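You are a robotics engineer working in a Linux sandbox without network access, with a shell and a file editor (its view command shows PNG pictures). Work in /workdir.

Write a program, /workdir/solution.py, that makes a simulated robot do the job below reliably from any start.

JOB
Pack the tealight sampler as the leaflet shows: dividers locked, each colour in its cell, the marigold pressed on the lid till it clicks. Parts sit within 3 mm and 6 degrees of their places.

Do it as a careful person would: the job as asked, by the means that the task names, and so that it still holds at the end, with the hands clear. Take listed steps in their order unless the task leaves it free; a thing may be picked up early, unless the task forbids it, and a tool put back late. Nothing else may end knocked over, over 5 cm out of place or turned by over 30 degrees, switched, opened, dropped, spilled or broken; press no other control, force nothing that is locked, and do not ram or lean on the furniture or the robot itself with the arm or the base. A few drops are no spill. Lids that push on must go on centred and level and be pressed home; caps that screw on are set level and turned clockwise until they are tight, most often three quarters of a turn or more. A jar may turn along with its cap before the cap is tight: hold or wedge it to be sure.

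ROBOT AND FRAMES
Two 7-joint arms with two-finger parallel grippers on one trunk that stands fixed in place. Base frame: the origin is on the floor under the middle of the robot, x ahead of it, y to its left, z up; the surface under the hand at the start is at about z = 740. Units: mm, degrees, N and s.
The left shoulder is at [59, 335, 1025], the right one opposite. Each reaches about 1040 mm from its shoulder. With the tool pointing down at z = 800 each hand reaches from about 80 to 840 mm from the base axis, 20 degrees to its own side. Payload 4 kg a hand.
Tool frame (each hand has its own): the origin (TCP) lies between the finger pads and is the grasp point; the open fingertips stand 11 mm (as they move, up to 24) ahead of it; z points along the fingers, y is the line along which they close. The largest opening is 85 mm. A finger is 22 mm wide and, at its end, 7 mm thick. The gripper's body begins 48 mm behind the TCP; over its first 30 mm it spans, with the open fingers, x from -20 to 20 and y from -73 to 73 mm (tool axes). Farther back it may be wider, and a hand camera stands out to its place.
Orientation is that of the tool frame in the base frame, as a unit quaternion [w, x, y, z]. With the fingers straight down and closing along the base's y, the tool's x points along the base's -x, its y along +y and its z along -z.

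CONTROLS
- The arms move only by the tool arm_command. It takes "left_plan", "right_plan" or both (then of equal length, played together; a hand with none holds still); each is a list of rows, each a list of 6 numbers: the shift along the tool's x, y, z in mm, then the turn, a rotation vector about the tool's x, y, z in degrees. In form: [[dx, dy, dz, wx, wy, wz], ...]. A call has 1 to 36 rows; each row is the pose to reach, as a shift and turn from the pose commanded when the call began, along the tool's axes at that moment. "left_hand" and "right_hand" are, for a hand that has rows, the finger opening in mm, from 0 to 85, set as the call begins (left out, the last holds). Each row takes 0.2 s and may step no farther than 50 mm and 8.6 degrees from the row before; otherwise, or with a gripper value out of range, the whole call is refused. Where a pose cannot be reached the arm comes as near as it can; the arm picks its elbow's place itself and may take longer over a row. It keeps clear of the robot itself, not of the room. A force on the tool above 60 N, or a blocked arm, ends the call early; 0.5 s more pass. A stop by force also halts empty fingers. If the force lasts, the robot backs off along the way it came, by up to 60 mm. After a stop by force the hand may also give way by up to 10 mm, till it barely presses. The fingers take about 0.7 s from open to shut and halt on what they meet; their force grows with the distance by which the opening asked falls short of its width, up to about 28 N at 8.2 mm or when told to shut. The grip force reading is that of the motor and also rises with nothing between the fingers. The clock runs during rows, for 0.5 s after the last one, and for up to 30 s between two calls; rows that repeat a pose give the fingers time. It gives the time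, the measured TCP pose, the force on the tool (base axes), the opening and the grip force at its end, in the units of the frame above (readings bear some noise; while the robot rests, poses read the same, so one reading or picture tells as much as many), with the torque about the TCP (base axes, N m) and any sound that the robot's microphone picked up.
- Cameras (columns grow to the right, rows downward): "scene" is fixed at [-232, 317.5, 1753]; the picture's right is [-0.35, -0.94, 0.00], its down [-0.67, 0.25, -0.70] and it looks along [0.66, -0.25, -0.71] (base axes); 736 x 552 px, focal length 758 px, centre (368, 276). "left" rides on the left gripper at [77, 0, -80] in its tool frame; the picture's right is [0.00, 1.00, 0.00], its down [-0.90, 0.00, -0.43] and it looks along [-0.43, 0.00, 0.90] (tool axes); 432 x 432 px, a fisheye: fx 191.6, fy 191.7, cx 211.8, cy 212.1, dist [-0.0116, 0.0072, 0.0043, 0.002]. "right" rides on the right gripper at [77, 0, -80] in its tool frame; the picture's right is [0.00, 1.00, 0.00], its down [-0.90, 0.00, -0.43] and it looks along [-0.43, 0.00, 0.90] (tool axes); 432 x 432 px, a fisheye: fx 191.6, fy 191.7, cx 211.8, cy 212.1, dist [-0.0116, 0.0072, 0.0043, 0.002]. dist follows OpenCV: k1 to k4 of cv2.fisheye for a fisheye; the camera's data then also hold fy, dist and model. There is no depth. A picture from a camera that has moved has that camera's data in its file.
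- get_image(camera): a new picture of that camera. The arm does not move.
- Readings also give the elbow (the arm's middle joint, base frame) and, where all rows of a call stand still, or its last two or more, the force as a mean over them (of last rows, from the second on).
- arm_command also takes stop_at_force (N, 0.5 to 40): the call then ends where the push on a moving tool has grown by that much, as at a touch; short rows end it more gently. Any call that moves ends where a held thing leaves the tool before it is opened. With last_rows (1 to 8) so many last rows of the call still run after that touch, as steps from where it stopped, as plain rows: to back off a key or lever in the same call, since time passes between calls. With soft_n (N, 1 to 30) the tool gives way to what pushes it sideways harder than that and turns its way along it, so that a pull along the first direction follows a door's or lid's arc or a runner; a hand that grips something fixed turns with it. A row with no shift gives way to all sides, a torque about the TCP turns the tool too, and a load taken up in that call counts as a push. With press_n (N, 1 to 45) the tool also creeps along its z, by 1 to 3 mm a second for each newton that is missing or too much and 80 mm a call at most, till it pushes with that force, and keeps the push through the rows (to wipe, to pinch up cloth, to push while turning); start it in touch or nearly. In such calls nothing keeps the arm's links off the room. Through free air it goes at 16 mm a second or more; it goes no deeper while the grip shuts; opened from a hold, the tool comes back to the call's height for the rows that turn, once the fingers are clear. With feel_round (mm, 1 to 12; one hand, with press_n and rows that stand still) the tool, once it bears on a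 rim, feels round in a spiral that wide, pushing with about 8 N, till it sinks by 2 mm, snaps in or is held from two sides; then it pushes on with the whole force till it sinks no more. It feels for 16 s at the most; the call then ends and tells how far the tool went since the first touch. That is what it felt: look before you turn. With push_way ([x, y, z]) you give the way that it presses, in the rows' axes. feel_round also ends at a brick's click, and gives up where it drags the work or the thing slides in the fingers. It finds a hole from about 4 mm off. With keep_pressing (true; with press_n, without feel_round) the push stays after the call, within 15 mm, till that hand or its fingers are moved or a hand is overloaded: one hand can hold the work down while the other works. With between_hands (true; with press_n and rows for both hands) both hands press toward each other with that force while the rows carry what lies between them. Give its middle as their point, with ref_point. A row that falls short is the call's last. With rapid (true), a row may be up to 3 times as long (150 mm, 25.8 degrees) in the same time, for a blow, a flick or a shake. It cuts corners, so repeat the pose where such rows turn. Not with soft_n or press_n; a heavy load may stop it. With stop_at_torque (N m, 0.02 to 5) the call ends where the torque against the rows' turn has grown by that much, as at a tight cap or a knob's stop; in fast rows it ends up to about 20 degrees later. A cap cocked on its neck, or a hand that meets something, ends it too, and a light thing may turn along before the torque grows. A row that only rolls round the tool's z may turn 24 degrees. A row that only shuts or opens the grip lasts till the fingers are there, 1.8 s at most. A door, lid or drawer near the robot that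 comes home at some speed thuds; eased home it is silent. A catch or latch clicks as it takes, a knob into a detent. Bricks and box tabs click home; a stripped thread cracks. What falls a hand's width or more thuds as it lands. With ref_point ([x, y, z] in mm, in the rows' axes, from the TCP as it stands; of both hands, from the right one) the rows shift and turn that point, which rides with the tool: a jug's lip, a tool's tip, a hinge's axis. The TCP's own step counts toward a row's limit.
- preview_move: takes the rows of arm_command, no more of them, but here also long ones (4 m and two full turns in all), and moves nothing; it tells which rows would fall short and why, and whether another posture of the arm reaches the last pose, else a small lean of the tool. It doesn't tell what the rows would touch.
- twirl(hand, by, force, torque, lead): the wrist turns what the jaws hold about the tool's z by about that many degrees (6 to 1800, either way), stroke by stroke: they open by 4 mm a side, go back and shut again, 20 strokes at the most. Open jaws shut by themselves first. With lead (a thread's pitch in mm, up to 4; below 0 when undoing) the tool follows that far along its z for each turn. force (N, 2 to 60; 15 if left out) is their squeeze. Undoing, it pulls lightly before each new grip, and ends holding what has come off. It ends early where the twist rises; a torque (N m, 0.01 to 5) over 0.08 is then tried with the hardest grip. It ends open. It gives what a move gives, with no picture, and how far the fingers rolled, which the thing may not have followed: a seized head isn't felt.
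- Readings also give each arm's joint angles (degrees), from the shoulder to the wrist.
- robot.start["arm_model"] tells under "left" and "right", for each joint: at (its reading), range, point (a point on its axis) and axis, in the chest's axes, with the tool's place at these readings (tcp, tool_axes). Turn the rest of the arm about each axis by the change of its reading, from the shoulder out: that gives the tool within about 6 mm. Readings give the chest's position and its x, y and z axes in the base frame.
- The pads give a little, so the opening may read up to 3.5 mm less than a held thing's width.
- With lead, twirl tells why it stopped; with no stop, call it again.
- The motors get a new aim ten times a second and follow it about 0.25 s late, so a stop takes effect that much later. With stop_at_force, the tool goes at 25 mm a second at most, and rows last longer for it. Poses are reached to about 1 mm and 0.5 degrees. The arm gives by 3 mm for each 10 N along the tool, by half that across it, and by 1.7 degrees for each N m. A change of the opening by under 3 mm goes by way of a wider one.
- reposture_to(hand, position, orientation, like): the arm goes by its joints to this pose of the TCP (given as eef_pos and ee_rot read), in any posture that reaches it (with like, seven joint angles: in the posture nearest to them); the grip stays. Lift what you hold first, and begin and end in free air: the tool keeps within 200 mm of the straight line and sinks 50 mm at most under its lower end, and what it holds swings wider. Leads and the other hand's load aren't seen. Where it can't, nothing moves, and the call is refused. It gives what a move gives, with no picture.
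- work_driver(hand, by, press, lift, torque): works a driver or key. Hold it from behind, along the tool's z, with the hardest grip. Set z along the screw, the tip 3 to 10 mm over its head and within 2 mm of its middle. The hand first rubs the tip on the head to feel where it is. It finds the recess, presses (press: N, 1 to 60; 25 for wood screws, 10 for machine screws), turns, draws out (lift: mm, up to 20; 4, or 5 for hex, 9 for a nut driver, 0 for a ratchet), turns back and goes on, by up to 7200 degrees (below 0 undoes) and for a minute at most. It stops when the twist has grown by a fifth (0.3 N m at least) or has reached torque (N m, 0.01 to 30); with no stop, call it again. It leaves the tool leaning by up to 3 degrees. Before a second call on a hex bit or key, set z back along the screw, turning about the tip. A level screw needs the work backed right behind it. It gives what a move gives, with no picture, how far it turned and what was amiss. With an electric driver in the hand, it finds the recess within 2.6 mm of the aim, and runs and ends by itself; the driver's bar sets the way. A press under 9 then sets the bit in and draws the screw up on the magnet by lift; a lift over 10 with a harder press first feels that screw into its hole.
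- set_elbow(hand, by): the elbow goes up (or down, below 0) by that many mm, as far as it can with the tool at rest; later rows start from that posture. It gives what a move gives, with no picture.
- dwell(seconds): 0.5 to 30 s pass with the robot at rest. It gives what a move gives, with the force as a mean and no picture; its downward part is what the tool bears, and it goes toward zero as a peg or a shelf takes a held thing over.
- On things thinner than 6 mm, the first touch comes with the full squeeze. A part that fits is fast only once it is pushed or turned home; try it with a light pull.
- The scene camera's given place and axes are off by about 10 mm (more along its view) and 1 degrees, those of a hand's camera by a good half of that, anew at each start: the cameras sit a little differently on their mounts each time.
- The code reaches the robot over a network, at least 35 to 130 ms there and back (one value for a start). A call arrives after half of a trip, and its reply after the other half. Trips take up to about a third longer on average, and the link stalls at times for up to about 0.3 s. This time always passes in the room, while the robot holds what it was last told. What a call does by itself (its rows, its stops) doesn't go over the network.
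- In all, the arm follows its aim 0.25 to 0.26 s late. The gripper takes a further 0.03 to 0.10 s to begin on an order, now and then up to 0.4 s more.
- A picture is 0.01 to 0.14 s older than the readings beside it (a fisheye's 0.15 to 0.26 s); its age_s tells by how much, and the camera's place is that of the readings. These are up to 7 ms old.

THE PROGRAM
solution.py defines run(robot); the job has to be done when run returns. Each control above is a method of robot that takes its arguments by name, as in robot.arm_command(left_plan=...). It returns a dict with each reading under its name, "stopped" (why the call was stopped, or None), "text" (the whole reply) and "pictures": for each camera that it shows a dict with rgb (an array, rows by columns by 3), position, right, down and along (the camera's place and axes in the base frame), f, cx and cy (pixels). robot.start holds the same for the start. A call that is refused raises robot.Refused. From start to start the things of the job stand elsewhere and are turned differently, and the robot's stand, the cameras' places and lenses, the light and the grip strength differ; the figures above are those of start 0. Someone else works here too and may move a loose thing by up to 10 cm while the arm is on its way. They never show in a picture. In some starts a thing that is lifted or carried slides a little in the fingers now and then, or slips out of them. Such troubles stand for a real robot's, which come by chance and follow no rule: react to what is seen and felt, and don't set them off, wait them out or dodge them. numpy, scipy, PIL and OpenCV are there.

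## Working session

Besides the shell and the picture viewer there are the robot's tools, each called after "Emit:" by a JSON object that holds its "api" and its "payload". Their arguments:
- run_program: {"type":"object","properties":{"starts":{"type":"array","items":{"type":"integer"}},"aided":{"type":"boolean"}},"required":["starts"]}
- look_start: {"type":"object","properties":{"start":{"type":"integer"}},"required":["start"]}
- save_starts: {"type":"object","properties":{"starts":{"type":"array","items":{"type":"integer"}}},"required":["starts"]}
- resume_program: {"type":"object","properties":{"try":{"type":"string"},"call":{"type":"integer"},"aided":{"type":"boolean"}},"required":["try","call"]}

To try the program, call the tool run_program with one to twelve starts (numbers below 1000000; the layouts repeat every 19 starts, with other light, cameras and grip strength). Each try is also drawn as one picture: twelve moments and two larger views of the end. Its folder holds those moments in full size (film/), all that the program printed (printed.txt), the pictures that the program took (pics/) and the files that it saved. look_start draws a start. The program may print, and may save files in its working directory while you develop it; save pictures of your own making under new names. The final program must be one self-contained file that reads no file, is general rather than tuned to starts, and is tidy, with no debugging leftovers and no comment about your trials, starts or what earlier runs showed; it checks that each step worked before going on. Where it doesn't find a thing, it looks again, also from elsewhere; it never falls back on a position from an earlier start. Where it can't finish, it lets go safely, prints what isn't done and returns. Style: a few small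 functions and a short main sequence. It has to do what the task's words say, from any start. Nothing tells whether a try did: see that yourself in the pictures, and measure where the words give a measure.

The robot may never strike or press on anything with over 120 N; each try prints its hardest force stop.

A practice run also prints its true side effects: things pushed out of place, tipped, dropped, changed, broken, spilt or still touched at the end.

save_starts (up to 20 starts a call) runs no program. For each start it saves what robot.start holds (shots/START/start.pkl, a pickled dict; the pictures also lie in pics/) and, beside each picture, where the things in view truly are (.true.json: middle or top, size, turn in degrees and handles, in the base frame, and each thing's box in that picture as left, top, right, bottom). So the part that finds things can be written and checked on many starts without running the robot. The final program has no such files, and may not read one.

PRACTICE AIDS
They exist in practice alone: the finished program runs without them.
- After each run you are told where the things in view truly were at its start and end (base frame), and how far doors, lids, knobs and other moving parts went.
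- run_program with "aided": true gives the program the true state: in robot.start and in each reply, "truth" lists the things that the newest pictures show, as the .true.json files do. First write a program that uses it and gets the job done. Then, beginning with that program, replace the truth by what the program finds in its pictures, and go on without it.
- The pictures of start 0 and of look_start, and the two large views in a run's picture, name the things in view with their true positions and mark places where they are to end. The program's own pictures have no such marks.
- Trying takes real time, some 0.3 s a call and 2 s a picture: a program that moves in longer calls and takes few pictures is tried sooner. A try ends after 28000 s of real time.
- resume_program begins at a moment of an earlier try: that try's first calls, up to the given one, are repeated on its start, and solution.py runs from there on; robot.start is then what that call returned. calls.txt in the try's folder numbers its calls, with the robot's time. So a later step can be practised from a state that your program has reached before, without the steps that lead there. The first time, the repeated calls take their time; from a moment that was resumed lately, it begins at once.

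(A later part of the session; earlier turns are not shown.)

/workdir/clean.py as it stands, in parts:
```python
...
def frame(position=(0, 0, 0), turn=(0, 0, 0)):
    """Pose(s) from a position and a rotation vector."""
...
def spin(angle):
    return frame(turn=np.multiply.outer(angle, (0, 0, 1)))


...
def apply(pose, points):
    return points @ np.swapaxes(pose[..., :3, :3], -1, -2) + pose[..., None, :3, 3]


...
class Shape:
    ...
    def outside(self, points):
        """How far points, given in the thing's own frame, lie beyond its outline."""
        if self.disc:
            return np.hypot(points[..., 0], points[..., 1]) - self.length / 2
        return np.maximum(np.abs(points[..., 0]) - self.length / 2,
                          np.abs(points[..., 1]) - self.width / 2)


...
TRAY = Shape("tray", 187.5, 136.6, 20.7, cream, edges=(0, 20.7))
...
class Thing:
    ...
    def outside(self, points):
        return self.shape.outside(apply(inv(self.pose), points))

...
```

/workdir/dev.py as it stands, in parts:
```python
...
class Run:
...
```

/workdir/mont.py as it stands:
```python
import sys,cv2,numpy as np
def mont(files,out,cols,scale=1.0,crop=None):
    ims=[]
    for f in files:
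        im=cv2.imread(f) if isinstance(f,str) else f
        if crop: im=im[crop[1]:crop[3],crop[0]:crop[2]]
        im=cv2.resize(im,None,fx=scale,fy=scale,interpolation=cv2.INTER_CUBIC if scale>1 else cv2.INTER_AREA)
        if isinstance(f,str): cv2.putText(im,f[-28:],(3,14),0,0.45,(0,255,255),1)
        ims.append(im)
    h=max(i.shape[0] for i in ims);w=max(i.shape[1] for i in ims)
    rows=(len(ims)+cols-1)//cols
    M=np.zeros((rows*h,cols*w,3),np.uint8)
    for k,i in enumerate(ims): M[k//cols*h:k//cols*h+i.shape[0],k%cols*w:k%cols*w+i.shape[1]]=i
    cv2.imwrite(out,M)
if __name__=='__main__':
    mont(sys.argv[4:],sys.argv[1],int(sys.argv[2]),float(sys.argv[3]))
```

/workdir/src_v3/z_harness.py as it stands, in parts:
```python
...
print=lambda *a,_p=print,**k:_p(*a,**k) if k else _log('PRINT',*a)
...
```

View /workdir/m.png

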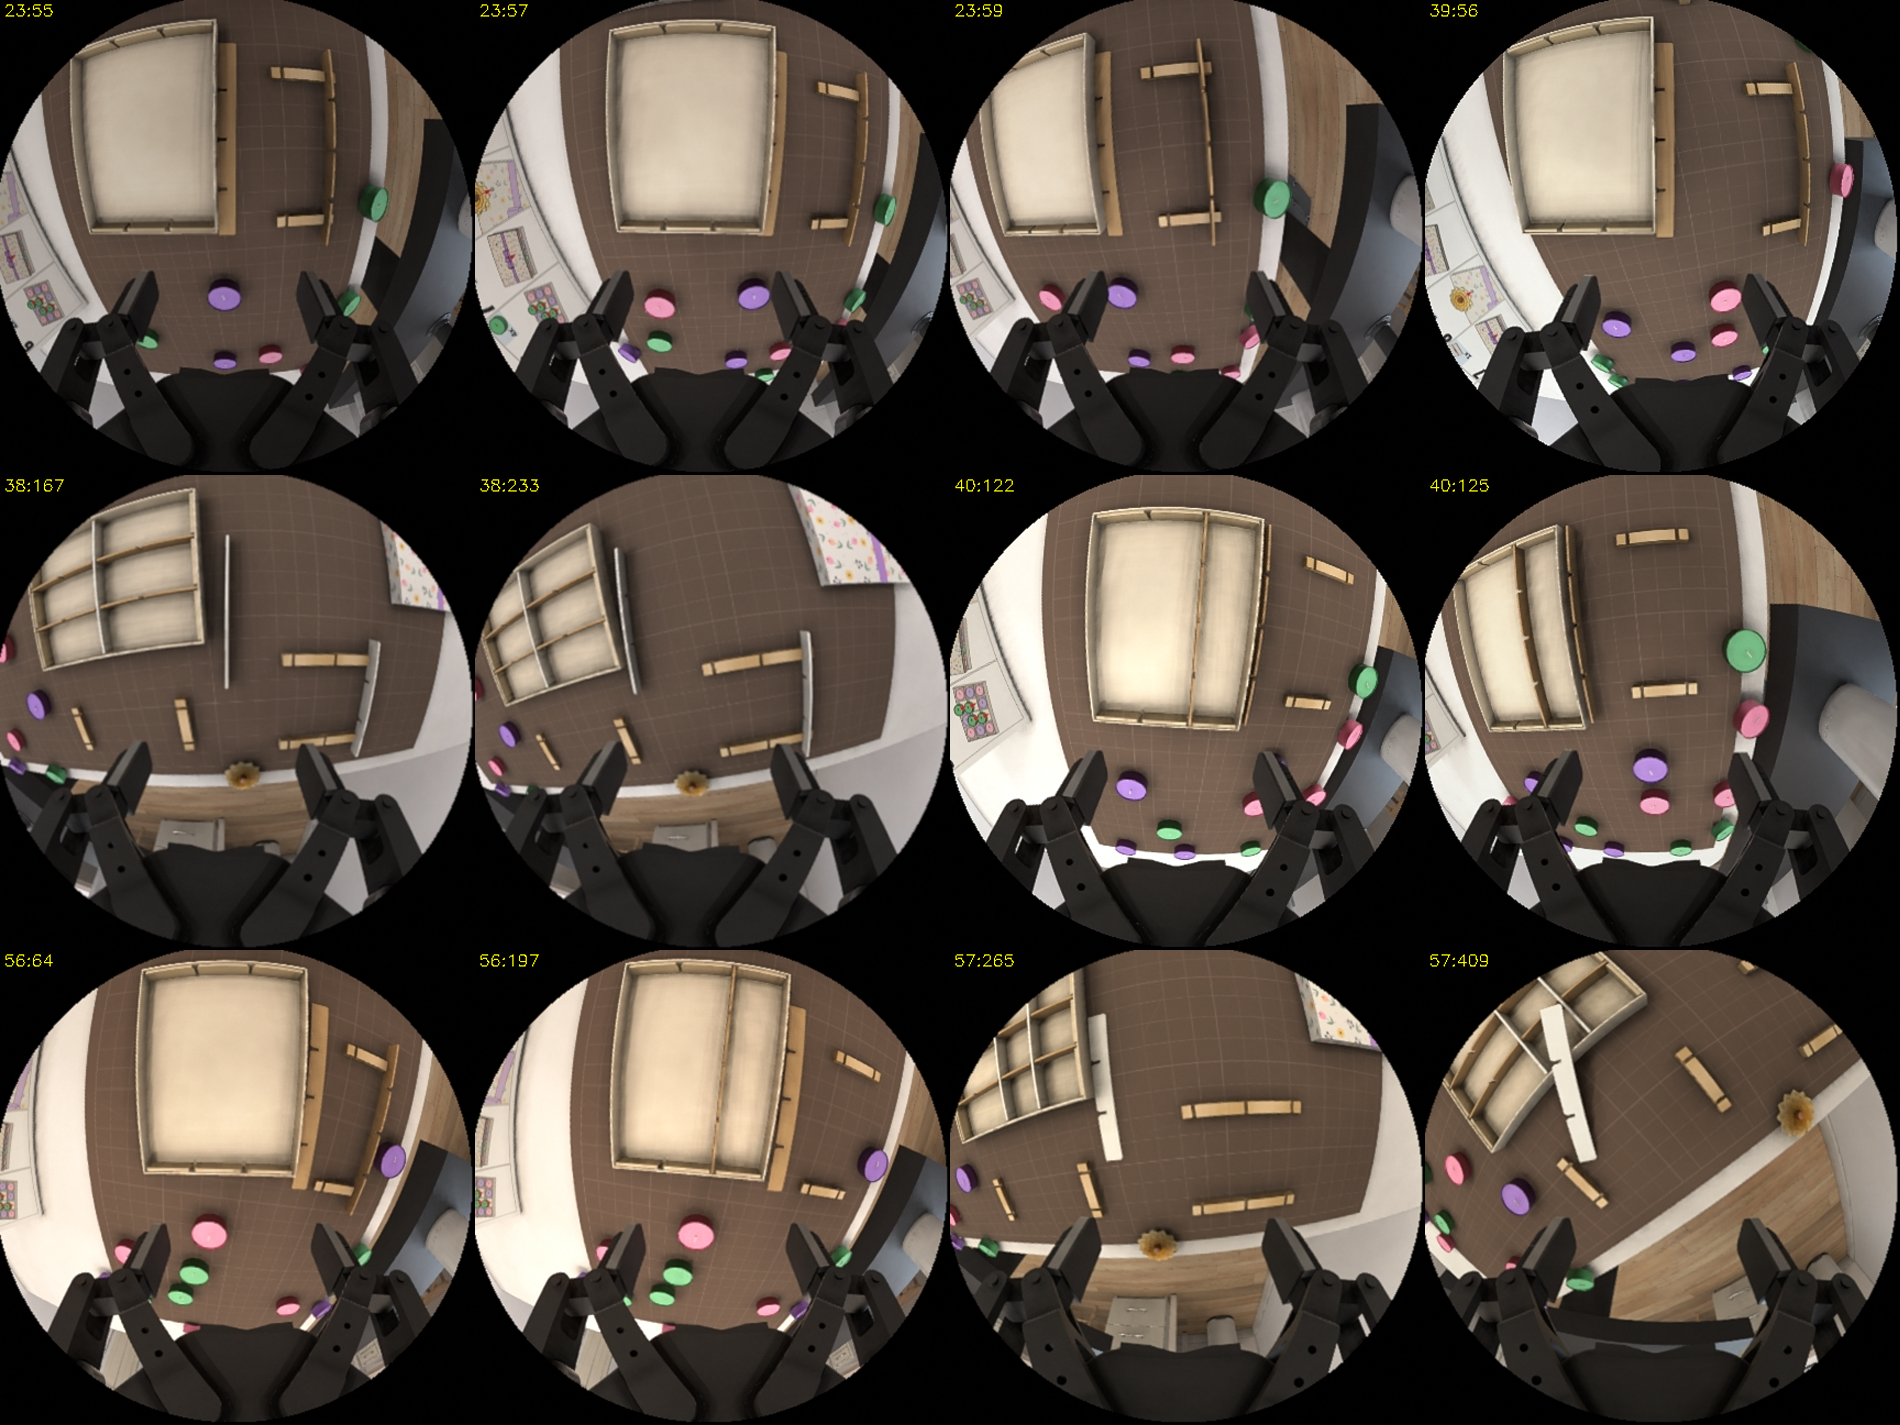

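```bash
cd /workdir; cat > t33.py <<'E'
from dev import *
tot=0
for d in sorted(glob.glob('runs/0[123]*_*')):
    if not os.path.exists(d+'/dev.pkl') or not os.path.exists(d+'/log.txt'): continue
    L=open(d+'/log.txt').read().split('\n')
    try: R=Run(d.split('/')[1])
    except Exception: continue
    for i,l in enumerate(L):
        if 'TROUBLE' in l and 'divider left the fingers' in l:
            n=int(l.split()[0]);nxt=[x for x in L[i:] if 'NOTE found' in x][:1]
            prev=[x for x in L[:i] if 'PICK' in x or 'NOTE found' in x or 'TRIAL' in x][-1]
            s=''
            if nxt:
                m=int(nxt[0].split()[0]);v=R.V[max(k for k in R.V if k<=m)]
                T=[t for t in v['truth'] or [] if t['name']=='sampler tray']
                p=np.array(nxt[0].split('[')[1].split(']')[0].split(),float)
                if T: F=frame(T[0]['centre'])@spin(T[0]['yaw']);q=apply(inv(F),p[None,:3])[0];s='%s rel %s out %.0f z %.0f yaw %.0f tilt %.0f'%(nxt[0].split('found')[1].split('[')[0],q[:2].round(),TRAY.outside(q),p[2],(p[3]-T[0]['yaw'])%180,p[4])
            print(d[5:],n,prev[10:22],s)
E
python3 t33.py
```

```text
016_start4 32 PICK long di 
018_start1 57 PICK long di 
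024_start18 97 PICK short d 
024_start7 41 PICK long di 
024_start9 80 PICK short d 
026_start28 68 PICK short d 
026_start30 53 PICK long di 
027_start29 185 NOTE found s  short divider  rel [ 166. -120.] out 72 z 773 yaw 93 tilt 0
028_start47 52 PICK long di  long divider  rel [  -1. -167.] out 99 z 773 yaw 1 tilt 0
028_start47 113 PICK short d  short divider  rel [117. -85.] out 23 z 764 yaw 90 tilt 0
028_start50 33 PICK long di  long divider  rel [-142.  -36.] out 48 z 768 yaw 87 tilt 0
029_start51 87 PICK short d  short divider  rel [-138. -125.] out 57 z 772 yaw 156 tilt 7
030_start40 93 PICK short d  short divider  rel [ 215. -132.] out 121 z 773 yaw 89 tilt 0
030_start53 53 PICK long di  long divider  rel [-176.    4.] out 82 z 768 yaw 83 tilt 0
030_start53 107 PICK short d  short divider  rel [-164. -170.] out 102 z 772 yaw 173 tilt 0
031_start40 120 PICK short d  fallen short divider  rel [ 259. -126.] out 165 z 758 yaw 91 tilt 1
031_start52 35 PICK long di  long divider  rel [-32. 141.] out 73 z 768 yaw 24 tilt 0
032_start41 72 TRIAL long 0  long divider  rel [-25.  -2.] out -66 z 777 yaw 174 tilt 7
032_start41 220 PICK short d  short divider  rel [-136. -203.] out 135 z 773 yaw 178 tilt 0
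032_start41 274 PICK short d  short divider  rel [-131. -247.] out 178 z 770 yaw 0 tilt 3
032_start41 307 NOTE found s  fallen short divider  rel [-128. -257.] out 189 z 759 yaw 179 tilt 0
032_start41 441 TRIAL shor 1  fallen short divider  rel [-36. 142.] out 74 z 750 yaw 73 tilt 0
032_start52 46 TRIAL long 0  fallen long divider  rel [-12.  26.] out -42 z 764 yaw 128 tilt 8
032_start52 102 NOTE found f  fallen long divider  rel [121. -21.] out 27 z 765 yaw 27 tilt 10
035_start40 155 NOTE found l 
035_start51 185 NOTE found f  fallen short divider  rel [ 78. 352.] out 284 z 758 yaw 107 tilt 8
035_start56 344 NOTE found f  fallen long divider  rel [ 40. 141.] out 73 z 759 yaw 175 tilt 1
```

```bash
cd /workdir && wc -l src/*.py && cat build.sh && cat src/a_base.py src/b_shapes.py
```

```text
   78 src/a_base.py
  132 src/b_shapes.py
  199 src/c_vision.py
  163 src/d_arm.py
  396 src/e_bench.py
  490 src/f_steps.py
   91 src/z_harness.py
 1549 total
#!/bin/bash
cd /workdir; cat src/[a-g]_*.py > clean.py
if [ "$1" = clean ]; then cp clean.py solution.py; else cat clean.py src/z_harness.py $1 > solution.py; fi
python3 -m py_compile solution.py; wc -l clean.py
"""Packs the tealight sampler with the right arm, finding all things with its hand camera.

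Poses are 4x4 matrices in the base frame (mm, degrees). A thing's pose is that of the middle of
its top face, with x along its length and z up.
"""
from contextlib import suppress
from dataclasses import dataclass, replace
from typing import Callable

import cv2
import numpy as np
from numpy.linalg import inv, norm
from scipy import ndimage
from scipy.optimize import differential_evolution
from scipy.spatial.transform import Rotation

TABLE_TOP, MAT_TOP = 740.0, 748.0


class Trouble(Exception):
    """A step did not work out."""


# ---------------------------------------------------------------- poses

def frame(position=(0, 0, 0), turn=(0, 0, 0)):
    """Pose(s) from a position and a rotation vector."""
    position, turn = np.broadcast_arrays(np.asarray(position, float), np.asarray(turn, float))
    pose = np.tile(np.eye(4), position.shape[:-1] + (1, 1))
    pose[..., :3, :3] = Rotation.from_rotvec(turn.copy(), degrees=True).as_matrix()
    pose[..., :3, 3] = position
    return pose


def shift(x=0.0, y=0.0, z=0.0):
    return frame((x, y, z))


def spin(angle):
    return frame(turn=np.multiply.outer(angle, (0, 0, 1)))


def pitch(angle):
    return frame(turn=np.multiply.outer(angle, (0, 1, 0)))


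def roll(angle):
    return frame(turn=np.multiply.outer(angle, (1, 0, 0)))


def apply(pose, points):
    return points @ np.swapaxes(pose[..., :3, :3], -1, -2) + pose[..., None, :3, 3]


def as_row(pose):
    return np.r_[pose[:3, 3], Rotation.from_matrix(pose[:3, :3]).as_rotvec(degrees=True)]


def bearing(vector):
    return np.degrees(np.arctan2(vector[..., 1], vector[..., 0]))


def tilt(pose):
    return np.degrees(np.arccos(min(pose[2, 2], 1.0)))


def apart(a, b):
    return norm(a[:2, 3] - b[:2, 3])


def close_by(a, b, distance, angle):
    row = as_row(inv(a) @ b)
    return norm(row[:3]) < distance and norm(row[3:]) < angle


def level(pose, height=None):
    return shift(*pose[:2, 3], pose[2, 3] if height is None else height) @ spin(bearing(pose[:, 0]))


# ---------------------------------------------------------------- the things of the job

def light(rgb):
    return rgb.mean(-1) / 255


def dark(rgb):
    return -light(rgb)


def blue(rgb):
    return rgb[..., 2] / 255


def white(rgb):
    return (rgb[..., 2] - 0.7 * rgb[..., 0]) / 130


def kraft(rgb):
    return (rgb[..., 0] - rgb[..., 2]) / 160


def cream(rgb):
    return np.maximum(rgb[..., 1] - 0.95 * rgb[..., 2], 0) / 80


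def hue(angle, floor=0.0):
    """A tone that grows with the strength of one hue, whatever the exposure."""
    axes = spin(angle)[:2, :2]

    def tone(rgb):
        colour = np.log((rgb[..., ::2] + 10) / (rgb[..., 1:2] + 10)) @ axes
        return np.clip(colour[..., 0] - 1.3 * np.abs(colour[..., 1]) - floor, 0, 0.7)
    return tone


@dataclass(frozen=True)
class Shape:
    """An upright box or disc whose tone is higher than that around it."""
    name: str
    length: float
    width: float
    height: float
    tone: Callable
    disc: bool = False
    edges: tuple = (0,)  # depths under the top face at which a side that faces the camera shows edges
    detail: "Shape" = None  # a further outline that lies in the same frame
    near_side: bool = False  # only the side that faces the camera shows an edge

    def outline(self):
        """Points round the top face and their outward normals."""
        if self.disc:
            normals = spin(np.arange(0, 360, 7.5))[:, :3, 0]
            return normals * self.length / 2, normals
        half = np.array([self.length, self.width, 0]) / 2
        counts = (35, 5, 35, 5) if self.height and self.width < 20 else (20, 20, 20, 20)
        normals = np.repeat([[0, 1, 0], [1, 0, 0], [0, -1, 0], [-1, 0, 0]], counts, axis=0)
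        along = np.concatenate([np.linspace(-1, 1, count) for count in counts])[:, None] * np.abs(normals[:, [1, 0, 2]])
        return normals * half + along * np.maximum(half - 4, 0), normals

    def outside(self, points):
        """How far points, given in the thing's own frame, lie beyond its outline."""
        if self.disc:
            return np.hypot(points[..., 0], points[..., 1]) - self.length / 2
        return np.maximum(np.abs(points[..., 0]) - self.length / 2,
                          np.abs(points[..., 1]) - self.width / 2)


MAT = Shape("mat", 780, 358, 8, dark)
LEAFLET = Shape("leaflet's foot", 420, 5, 0, dark)
TRAY = Shape("tray", 187.5, 136.6, 20.7, cream, edges=(0, 20.7))
RIBBON = Shape("ribbon", 193.6, 12, 0, hue(56))
LID = Shape("lid", 193.6, 142.6, 15, light, edges=(0, 15), detail=RIBBON)
LONG = Shape("long divider", 182.4, 2, 16, kraft, edges=(0, 16))
SHORT = Shape("short divider", 131.4, 2, 16, white, edges=(0, 16))
WAX = Shape("wax", 37.5, 37.5, 15, light, disc=True, near_side=True)
ROSE, LAVENDER, MINT = TEALIGHTS = [
    Shape(f"{name} tealight", 38.4, 38.4, 15, hue(angle), disc=True, edges=(15,), detail=WAX)
    for name, angle in (("rose", 10), ("lavender", 56), ("mint", -138))]
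MARIGOLD = Shape("marigold", 42, 42, 7, kraft, disc=True)
BLOOM = replace(MARIGOLD, tone=hue(-70, 0.3))
BOW = Shape("bow", 70, 22, 18, light)
TUMBLED = Shape("tumbled tealight", 38.4, 38.4, 15, light, disc=True)
WALL = Shape("tray's wall", 187.5, 2, 20.7, light)

# A divider on its side has its top edge towards +y; TOPPLED is its frame in that of the standing one.
LYING = {shape: replace(shape, name=f"fallen {shape.name}", width=16, height=2, edges=(0,))
         for shape in (LONG, SHORT)}
TOPPLED = shift(z=-8) @ roll(90) @ shift(z=1)
NOTCHES = {LONG: [(x, 5, 0) for x in (-45, 0, 45)], SHORT: [(x, -5, 0) for x in (-22.5, 22.5)]}
RACKS = {SHORT: (Shape("rack", 96, 110, 9, light), (-42, 0, 42)),
         LONG: (Shape("rack", 140, 64, 9, light), (-20, 20))}

# Places of the things' top faces in the tray's frame, as the leaflet shows them.
TRAY_TOP = MAT_TOP + TRAY.height
FLOOR = -18.0
SLOTS = {LONG: [shift(0, y, FLOOR + 16) for y in (22.5, -22.5)],
         SHORT: [shift(x, 0, FLOOR + 16) @ spin(90) for x in (0, -45, 45)]}
PATTERN = ((ROSE, LAVENDER, MINT, ROSE),
           (LAVENDER, MINT, MINT, LAVENDER),
           (ROSE, MINT, LAVENDER, ROSE))
CELLS = [(colour, shift(x, y, FLOOR + 15)) for y, row in zip((45, 0, -45), PATTERN)
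         for x, colour in zip((-67.5, -22.5, 22.5, 67.5), row)]
SIDES = [shift(y=y) for y in (-67.3, 67.3)] + [shift(x) @ spin(90) for x in (-92.7, 92.7)]
LID_PLACE = shift(z=1.5)
STUD = np.array([62.0, 38.5, 0.0])


@dataclass(eq=False)
class Thing:
    shape: Shape
    pose: np.ndarray

    def outside(self, points):
        return self.shape.outside(apply(inv(self.pose), points))

    def beside(self, pose):
        return self.outside(pose[None, :3, 3])[0]

    def distance(self, points):
        """How far points lie beside the thing or above it."""
        local = apply(inv(self.pose), points)
        return np.maximum(self.shape.outside(local), local[..., 2])

    def middle(self):
        return self.pose @ shift(z=-self.shape.height / 2)

    def corners(self):
        top = self.shape.outline()[0]
        return apply(self.pose, np.vstack([top, top - (0, 0, self.shape.height)]))
```

```bash
cd /workdir && cat src/c_vision.py
```

```text
# ---------------------------------------------------------------- pictures

CAMERA = np.array([77.0, 0.0, -80.0])
LENS_SLACK = np.array([6, 6, 6, 1, 1, 1, 1.0])


def fingertip(opening):
    """How far the fingertips stand ahead of the TCP."""
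    return np.interp(opening, (0, 20, 38, 60, 85), (23.9, 24.3, 22.8, 18.9, 11.1))


class View:
    """A picture of the hand camera. lens corrects its place, its axes and its focal length."""

    def __init__(self, picture, tool, opening, lens, load=None):
        self.picture, self.tool, self.opening, self.lens, self.load = picture, tool, opening, lens, load
        self.eye = (tool @ shift(*CAMERA))[:3, 3]
        self.axes = np.array([picture["right"], picture["down"], picture["along"]], float)
        self.rgb = picture["rgb"].astype(np.float32)

    def project(self, points, lens=None):
        lens, pic = self.lens if lens is None else lens, self.picture
        ray = ((points - self.eye) @ self.axes.T - lens[:3]) @ frame(turn=lens[3:6])[:3, :3]
        aside = np.hypot(ray[..., 0], ray[..., 1]) + 1e-9
        angle = np.arctan2(aside, ray[..., 2])
        radius = angle * np.polyval(np.r_[pic["dist"][::-1], 1], angle ** 2) * (1 + lens[6] / 100)
        return ray[..., :2] * (radius / aside)[..., None] * (pic["f"], pic["fy"]) + (pic["cx"], pic["cy"])

    def sees(self, points):
        """Which points are in the picture and not behind the gripper or its load."""
        eye = CAMERA + self.lens[:3] @ self.axes @ self.tool[:3, :3]
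        ray = apply(inv(self.tool), points) - eye
        seen = norm(self.project(points) - (self.picture["cx"], self.picture["cy"]), axis=-1) < 205
        for face in (13, -13):
            share = (face - eye[0]) / np.minimum(ray[..., 0], -1e-6)
            y, z = eye[1] + share * ray[..., 1], eye[2] + share * ray[..., 2]
            beside = (np.abs(y) > self.opening / 2 - 2) & (z < fingertip(self.opening) + 3)
            seen &= (share > 1) | ~(beside | (z < -36))
        if self.load:
            eye, ray = apply(inv(self.load.pose), eye[None])[0], ray @ self.load.pose[:3, :3]
            for depth in (0, self.load.shape.height):
                share = -(eye[2] + depth) / np.minimum(ray[..., 2:], -1e-6)
                seen &= self.load.shape.outside(eye + share * ray) > 4
        return seen

    def sample(self, pixels):
        pixels = pixels.astype(np.float32)
        rgb = cv2.remap(self.rgb, pixels[..., 0], pixels[..., 1], cv2.INTER_CUBIC)
        return np.maximum(rgb, 0)

    def edges(self, shape, pose, lens, reach):
        """Outline points that should show, and the edge found across each, within reach px."""
        points, normals = shape.outline()
        facing = ((apply(inv(pose), self.eye[None]) - points) * normals).sum(1) > 0
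        layers = points - np.multiply.outer(shape.edges, facing[:, None] * (0, 0, 1))
        keep = self.sees(apply(pose, layers[0])) & (facing | (not shape.near_side))
        points, normals = layers[0, keep], normals[keep]
        if not keep.any():
            return points, np.zeros((0, 2)), np.zeros((0, 2)), np.zeros(0, bool)
        pixels = self.project(apply(pose, layers[:, keep]), lens)
        along = self.project(apply(pose, points + np.cross((0, 0, 1), normals)), lens) - pixels[0]
        across = along[:, ::-1] * (-1, 1) / norm(along, axis=1, keepdims=True)
        steps = np.arange(-reach - 1, reach + 1.01, 0.125)
        profile = np.mean([shape.tone(self.sample(layer[:, None] + across[:, None] * steps[:, None]))
                           for layer in pixels], axis=0)
        drop = -8 * ndimage.gaussian_filter1d(profile, 5, axis=1, order=1, mode="nearest")[:, 8:-8]
        best = (drop * (1 - 0.5 * (steps[8:-8] / reach) ** 2)).argmax(1)
        return points, pixels[0] + across * steps[8 + best, None], across, drop.max(1) > 0.02


def fit(shape, pose, views, slack, reaches=(10, 5, 3, 2, 2), calibrate=False):
    """Lays a shape's outline on the edges in the views.

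    slack tells how far the pose may be off, along and about its own axes.
    Gives the pose and the share of the outline that met an edge.
    """
    sigma, lens = np.r_[slack, LENS_SLACK * calibrate], views[0].lens
    parts = [shape, shape.detail] if shape.detail else [shape]

    def state(scaled):
        change = np.zeros(13)
        change[sigma > 0] = scaled * sigma[sigma > 0]
        return pose @ frame(change[:3], change[3:6]), lens + change[6:]

    def misses(scaled):
        moved, corrected = state(scaled)
        return np.concatenate([((view.project(apply(moved, points), corrected) - pixels) * across).sum(1)
                               for view, points, pixels, across, _ in matches])

    scaled = np.zeros(np.count_nonzero(sigma))
    unit = np.eye(len(scaled))
    for reach in reaches:
        matches = [(view, *view.edges(part, *state(scaled), reach)) for view in views for part in parts]
        found = np.concatenate([match[-1] for match in matches])
        if found.sum() < 10:
            return pose, 0.0
        for _ in range(3):
            miss = misses(scaled)
            slopes = np.array([misses(scaled + 0.01 * axis) - miss for axis in unit]) / 0.01
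            weighted = slopes * found / (1 + (miss / max(reach / 4, 1)) ** 2)
            scaled -= np.linalg.solve(weighted @ slopes.T + unit, weighted @ miss + scaled)
    miss = np.abs(misses(scaled))
    moved, lens[:] = state(scaled)
    tolerance = np.concatenate([np.full(len(points), max(1, 200 / norm(view.eye - moved[:3, 3])))
                                for view, points, *_ in matches])
    merit = found * np.clip(1.5 - miss / tolerance, 0, 1)
    shares = np.split(merit, np.cumsum([len(match[1]) for match in matches])[len(parts) - 1:-1:len(parts)])
    return moved, min(share.mean() for share in shares if len(share))


def best_fit(shape, poses, views, slack):
    return max((fit(shape, pose, views, slack) for pose in poses), key=lambda result: result[1])


def hidden_by(shape, middles, eye, points):
    """How far, from 0 to 1, the sight lines from an eye to points pass through a disc with these middles."""
    start, rays = apply(inv(middles), eye[None]), (points - eye) @ middles[..., :3, :3]
    faces = [(side * shape.height / 2 - start[..., 2]) / rays[..., 2] for side in (-1, 1)]
    closest = -(start * rays)[..., :2].sum(-1) / (rays[..., :2] ** 2).sum(-1)
    share = np.clip(closest, np.minimum(*faces), np.maximum(*faces))
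    return np.clip(0.5 - shape.outside(start + share[..., None] * rays), 0, 1)


def fit_blots(shape, near, views, others):
    """Lays a disc, turned any way, over the blots of its colour. Gives its middle and how well it agrees."""
    grid = level_grid(near, 45, 1.8)
    points = grid.reshape(-1, 3)
    blots = [np.clip(shape.tone(view.sample(view.project(grid))).ravel() / 0.12 - 1, -1, 1) * view.sees(points)
             * np.prod([1 - hidden_by(shape, other.middle(), view.eye, points) for other in others], axis=0) for view in views]

    def middles(values):
        return frame(near[:3, 3] + values[:3].T) @ spin(values[3]) @ pitch(values[4])

    def mismatch(values):
        return -sum(hidden_by(shape, middles(values), view.eye, points) @ blot for view, blot in zip(views, blots))

    best = differential_evolution(mismatch, [(-15, 15), (-15, 15), (-25, 18), (-20, 200), (-100, 100)], seed=0,
                                  popsize=10, maxiter=60, tol=0.004, polish=False, vectorized=True, updating="deferred")
    return middles(best.x), -best.fun / sum(hidden_by(shape, middles(best.x), view.eye, points).sum() for view in views)


def shows_wick(shape, face, view):
    """Whether a pale mark stands out from the colour and the grain in the middle of a tealight's face."""
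    rgb = view.sample(view.project(apply(face, level_grid(np.eye(4), 12, 0.5))))
    tone = ndimage.gaussian_filter(shape.tone(rgb), 1)
    mark = (ndimage.grey_closing(tone, 11) - tone)[12:-12, 12:-12].max() / max(np.median(tone), 0.2)
    return mark > 0.06 + 6 / (10 + rgb.mean())


def plan_view(views, grid, tone):
    """The tone at each point of a level grid, blended from the views that see it best."""
    total, weights = np.zeros(grid.shape[:2]), np.zeros(grid.shape[:2])
    for view in views:
        seen = ndimage.uniform_filter(view.sees(grid).astype(float), 9, mode="nearest")
        weight = np.maximum(2 * seen - 1, 0) ** 2 * (300 / norm(grid - view.eye, axis=-1)) ** 8
        total += weight * tone(view.sample(view.project(grid)))
        weights += weight
    seen = weights > 1e-9
    values = total / np.maximum(weights, 1e-9)
    return np.where(seen, values, np.median(values[seen]) if seen.any() else 0).astype(np.float32)


def stencil(shape, yaw, step, rows):
    """Weights that compare a shape, or parallel rows of it, with a band round it."""
    count = int((np.hypot(shape.length, shape.width + np.ptp(rows)) / 2 + 20) / step)
    points = level_grid(np.eye(4), count * step, step) @ spin(yaw)[:3, :3]
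    outside = np.min([shape.outside(points - (0, row, 0)) for row in rows], axis=0) / step
    inner = np.clip(0.5 - outside, 0, 1) * (outside > -12)
    band = np.clip(2.5 - np.abs(outside - 3), 0, 1)
    return (inner / inner.sum() - band / band.sum()).astype(np.float32)


def level_grid(middle, reach, step):
    steps = np.arange(-reach, reach + step / 2, step)
    return middle[:3, 3] + np.stack(np.broadcast_arrays(steps[:, None], steps[None], 0), -1)


def search(shape, views, middle, reach, allowed=None, count=1, rows=(0,)):
    """The best level matches of a shape round a place, as (contrast, pose), best first."""
    step = max(2, shape.width / 40, min(reach, shape.length) / 60, shape.disc * reach / 200)
    grid = level_grid(middle, reach + shape.length / 2, step)
    tone = plan_view(views, grid, shape.tone)
    yaws = [0] if shape.disc else np.arange(0, 180, 3)
    best, best_yaw = np.full(tone.shape, -1.0), np.zeros(tone.shape)
    for yaw in yaws:
        score = cv2.filter2D(tone, -1, stencil(shape, yaw, step, rows), borderType=cv2.BORDER_REPLICATE)
        best_yaw[score > best] = yaw
        best = np.maximum(best, score)
    best[norm(grid - middle[:3, 3], axis=-1) > reach] = -1
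    if allowed:
        best[~allowed(grid)] = -1
    matches = []
    for _ in range(count):
        peak = np.unravel_index(best.argmax(), best.shape)
        matches.append((best[peak], shift(*grid[peak]) @ spin(best_yaw[peak])))
        best[norm(grid - grid[peak], axis=-1) < 30] = -1
    return matches
```

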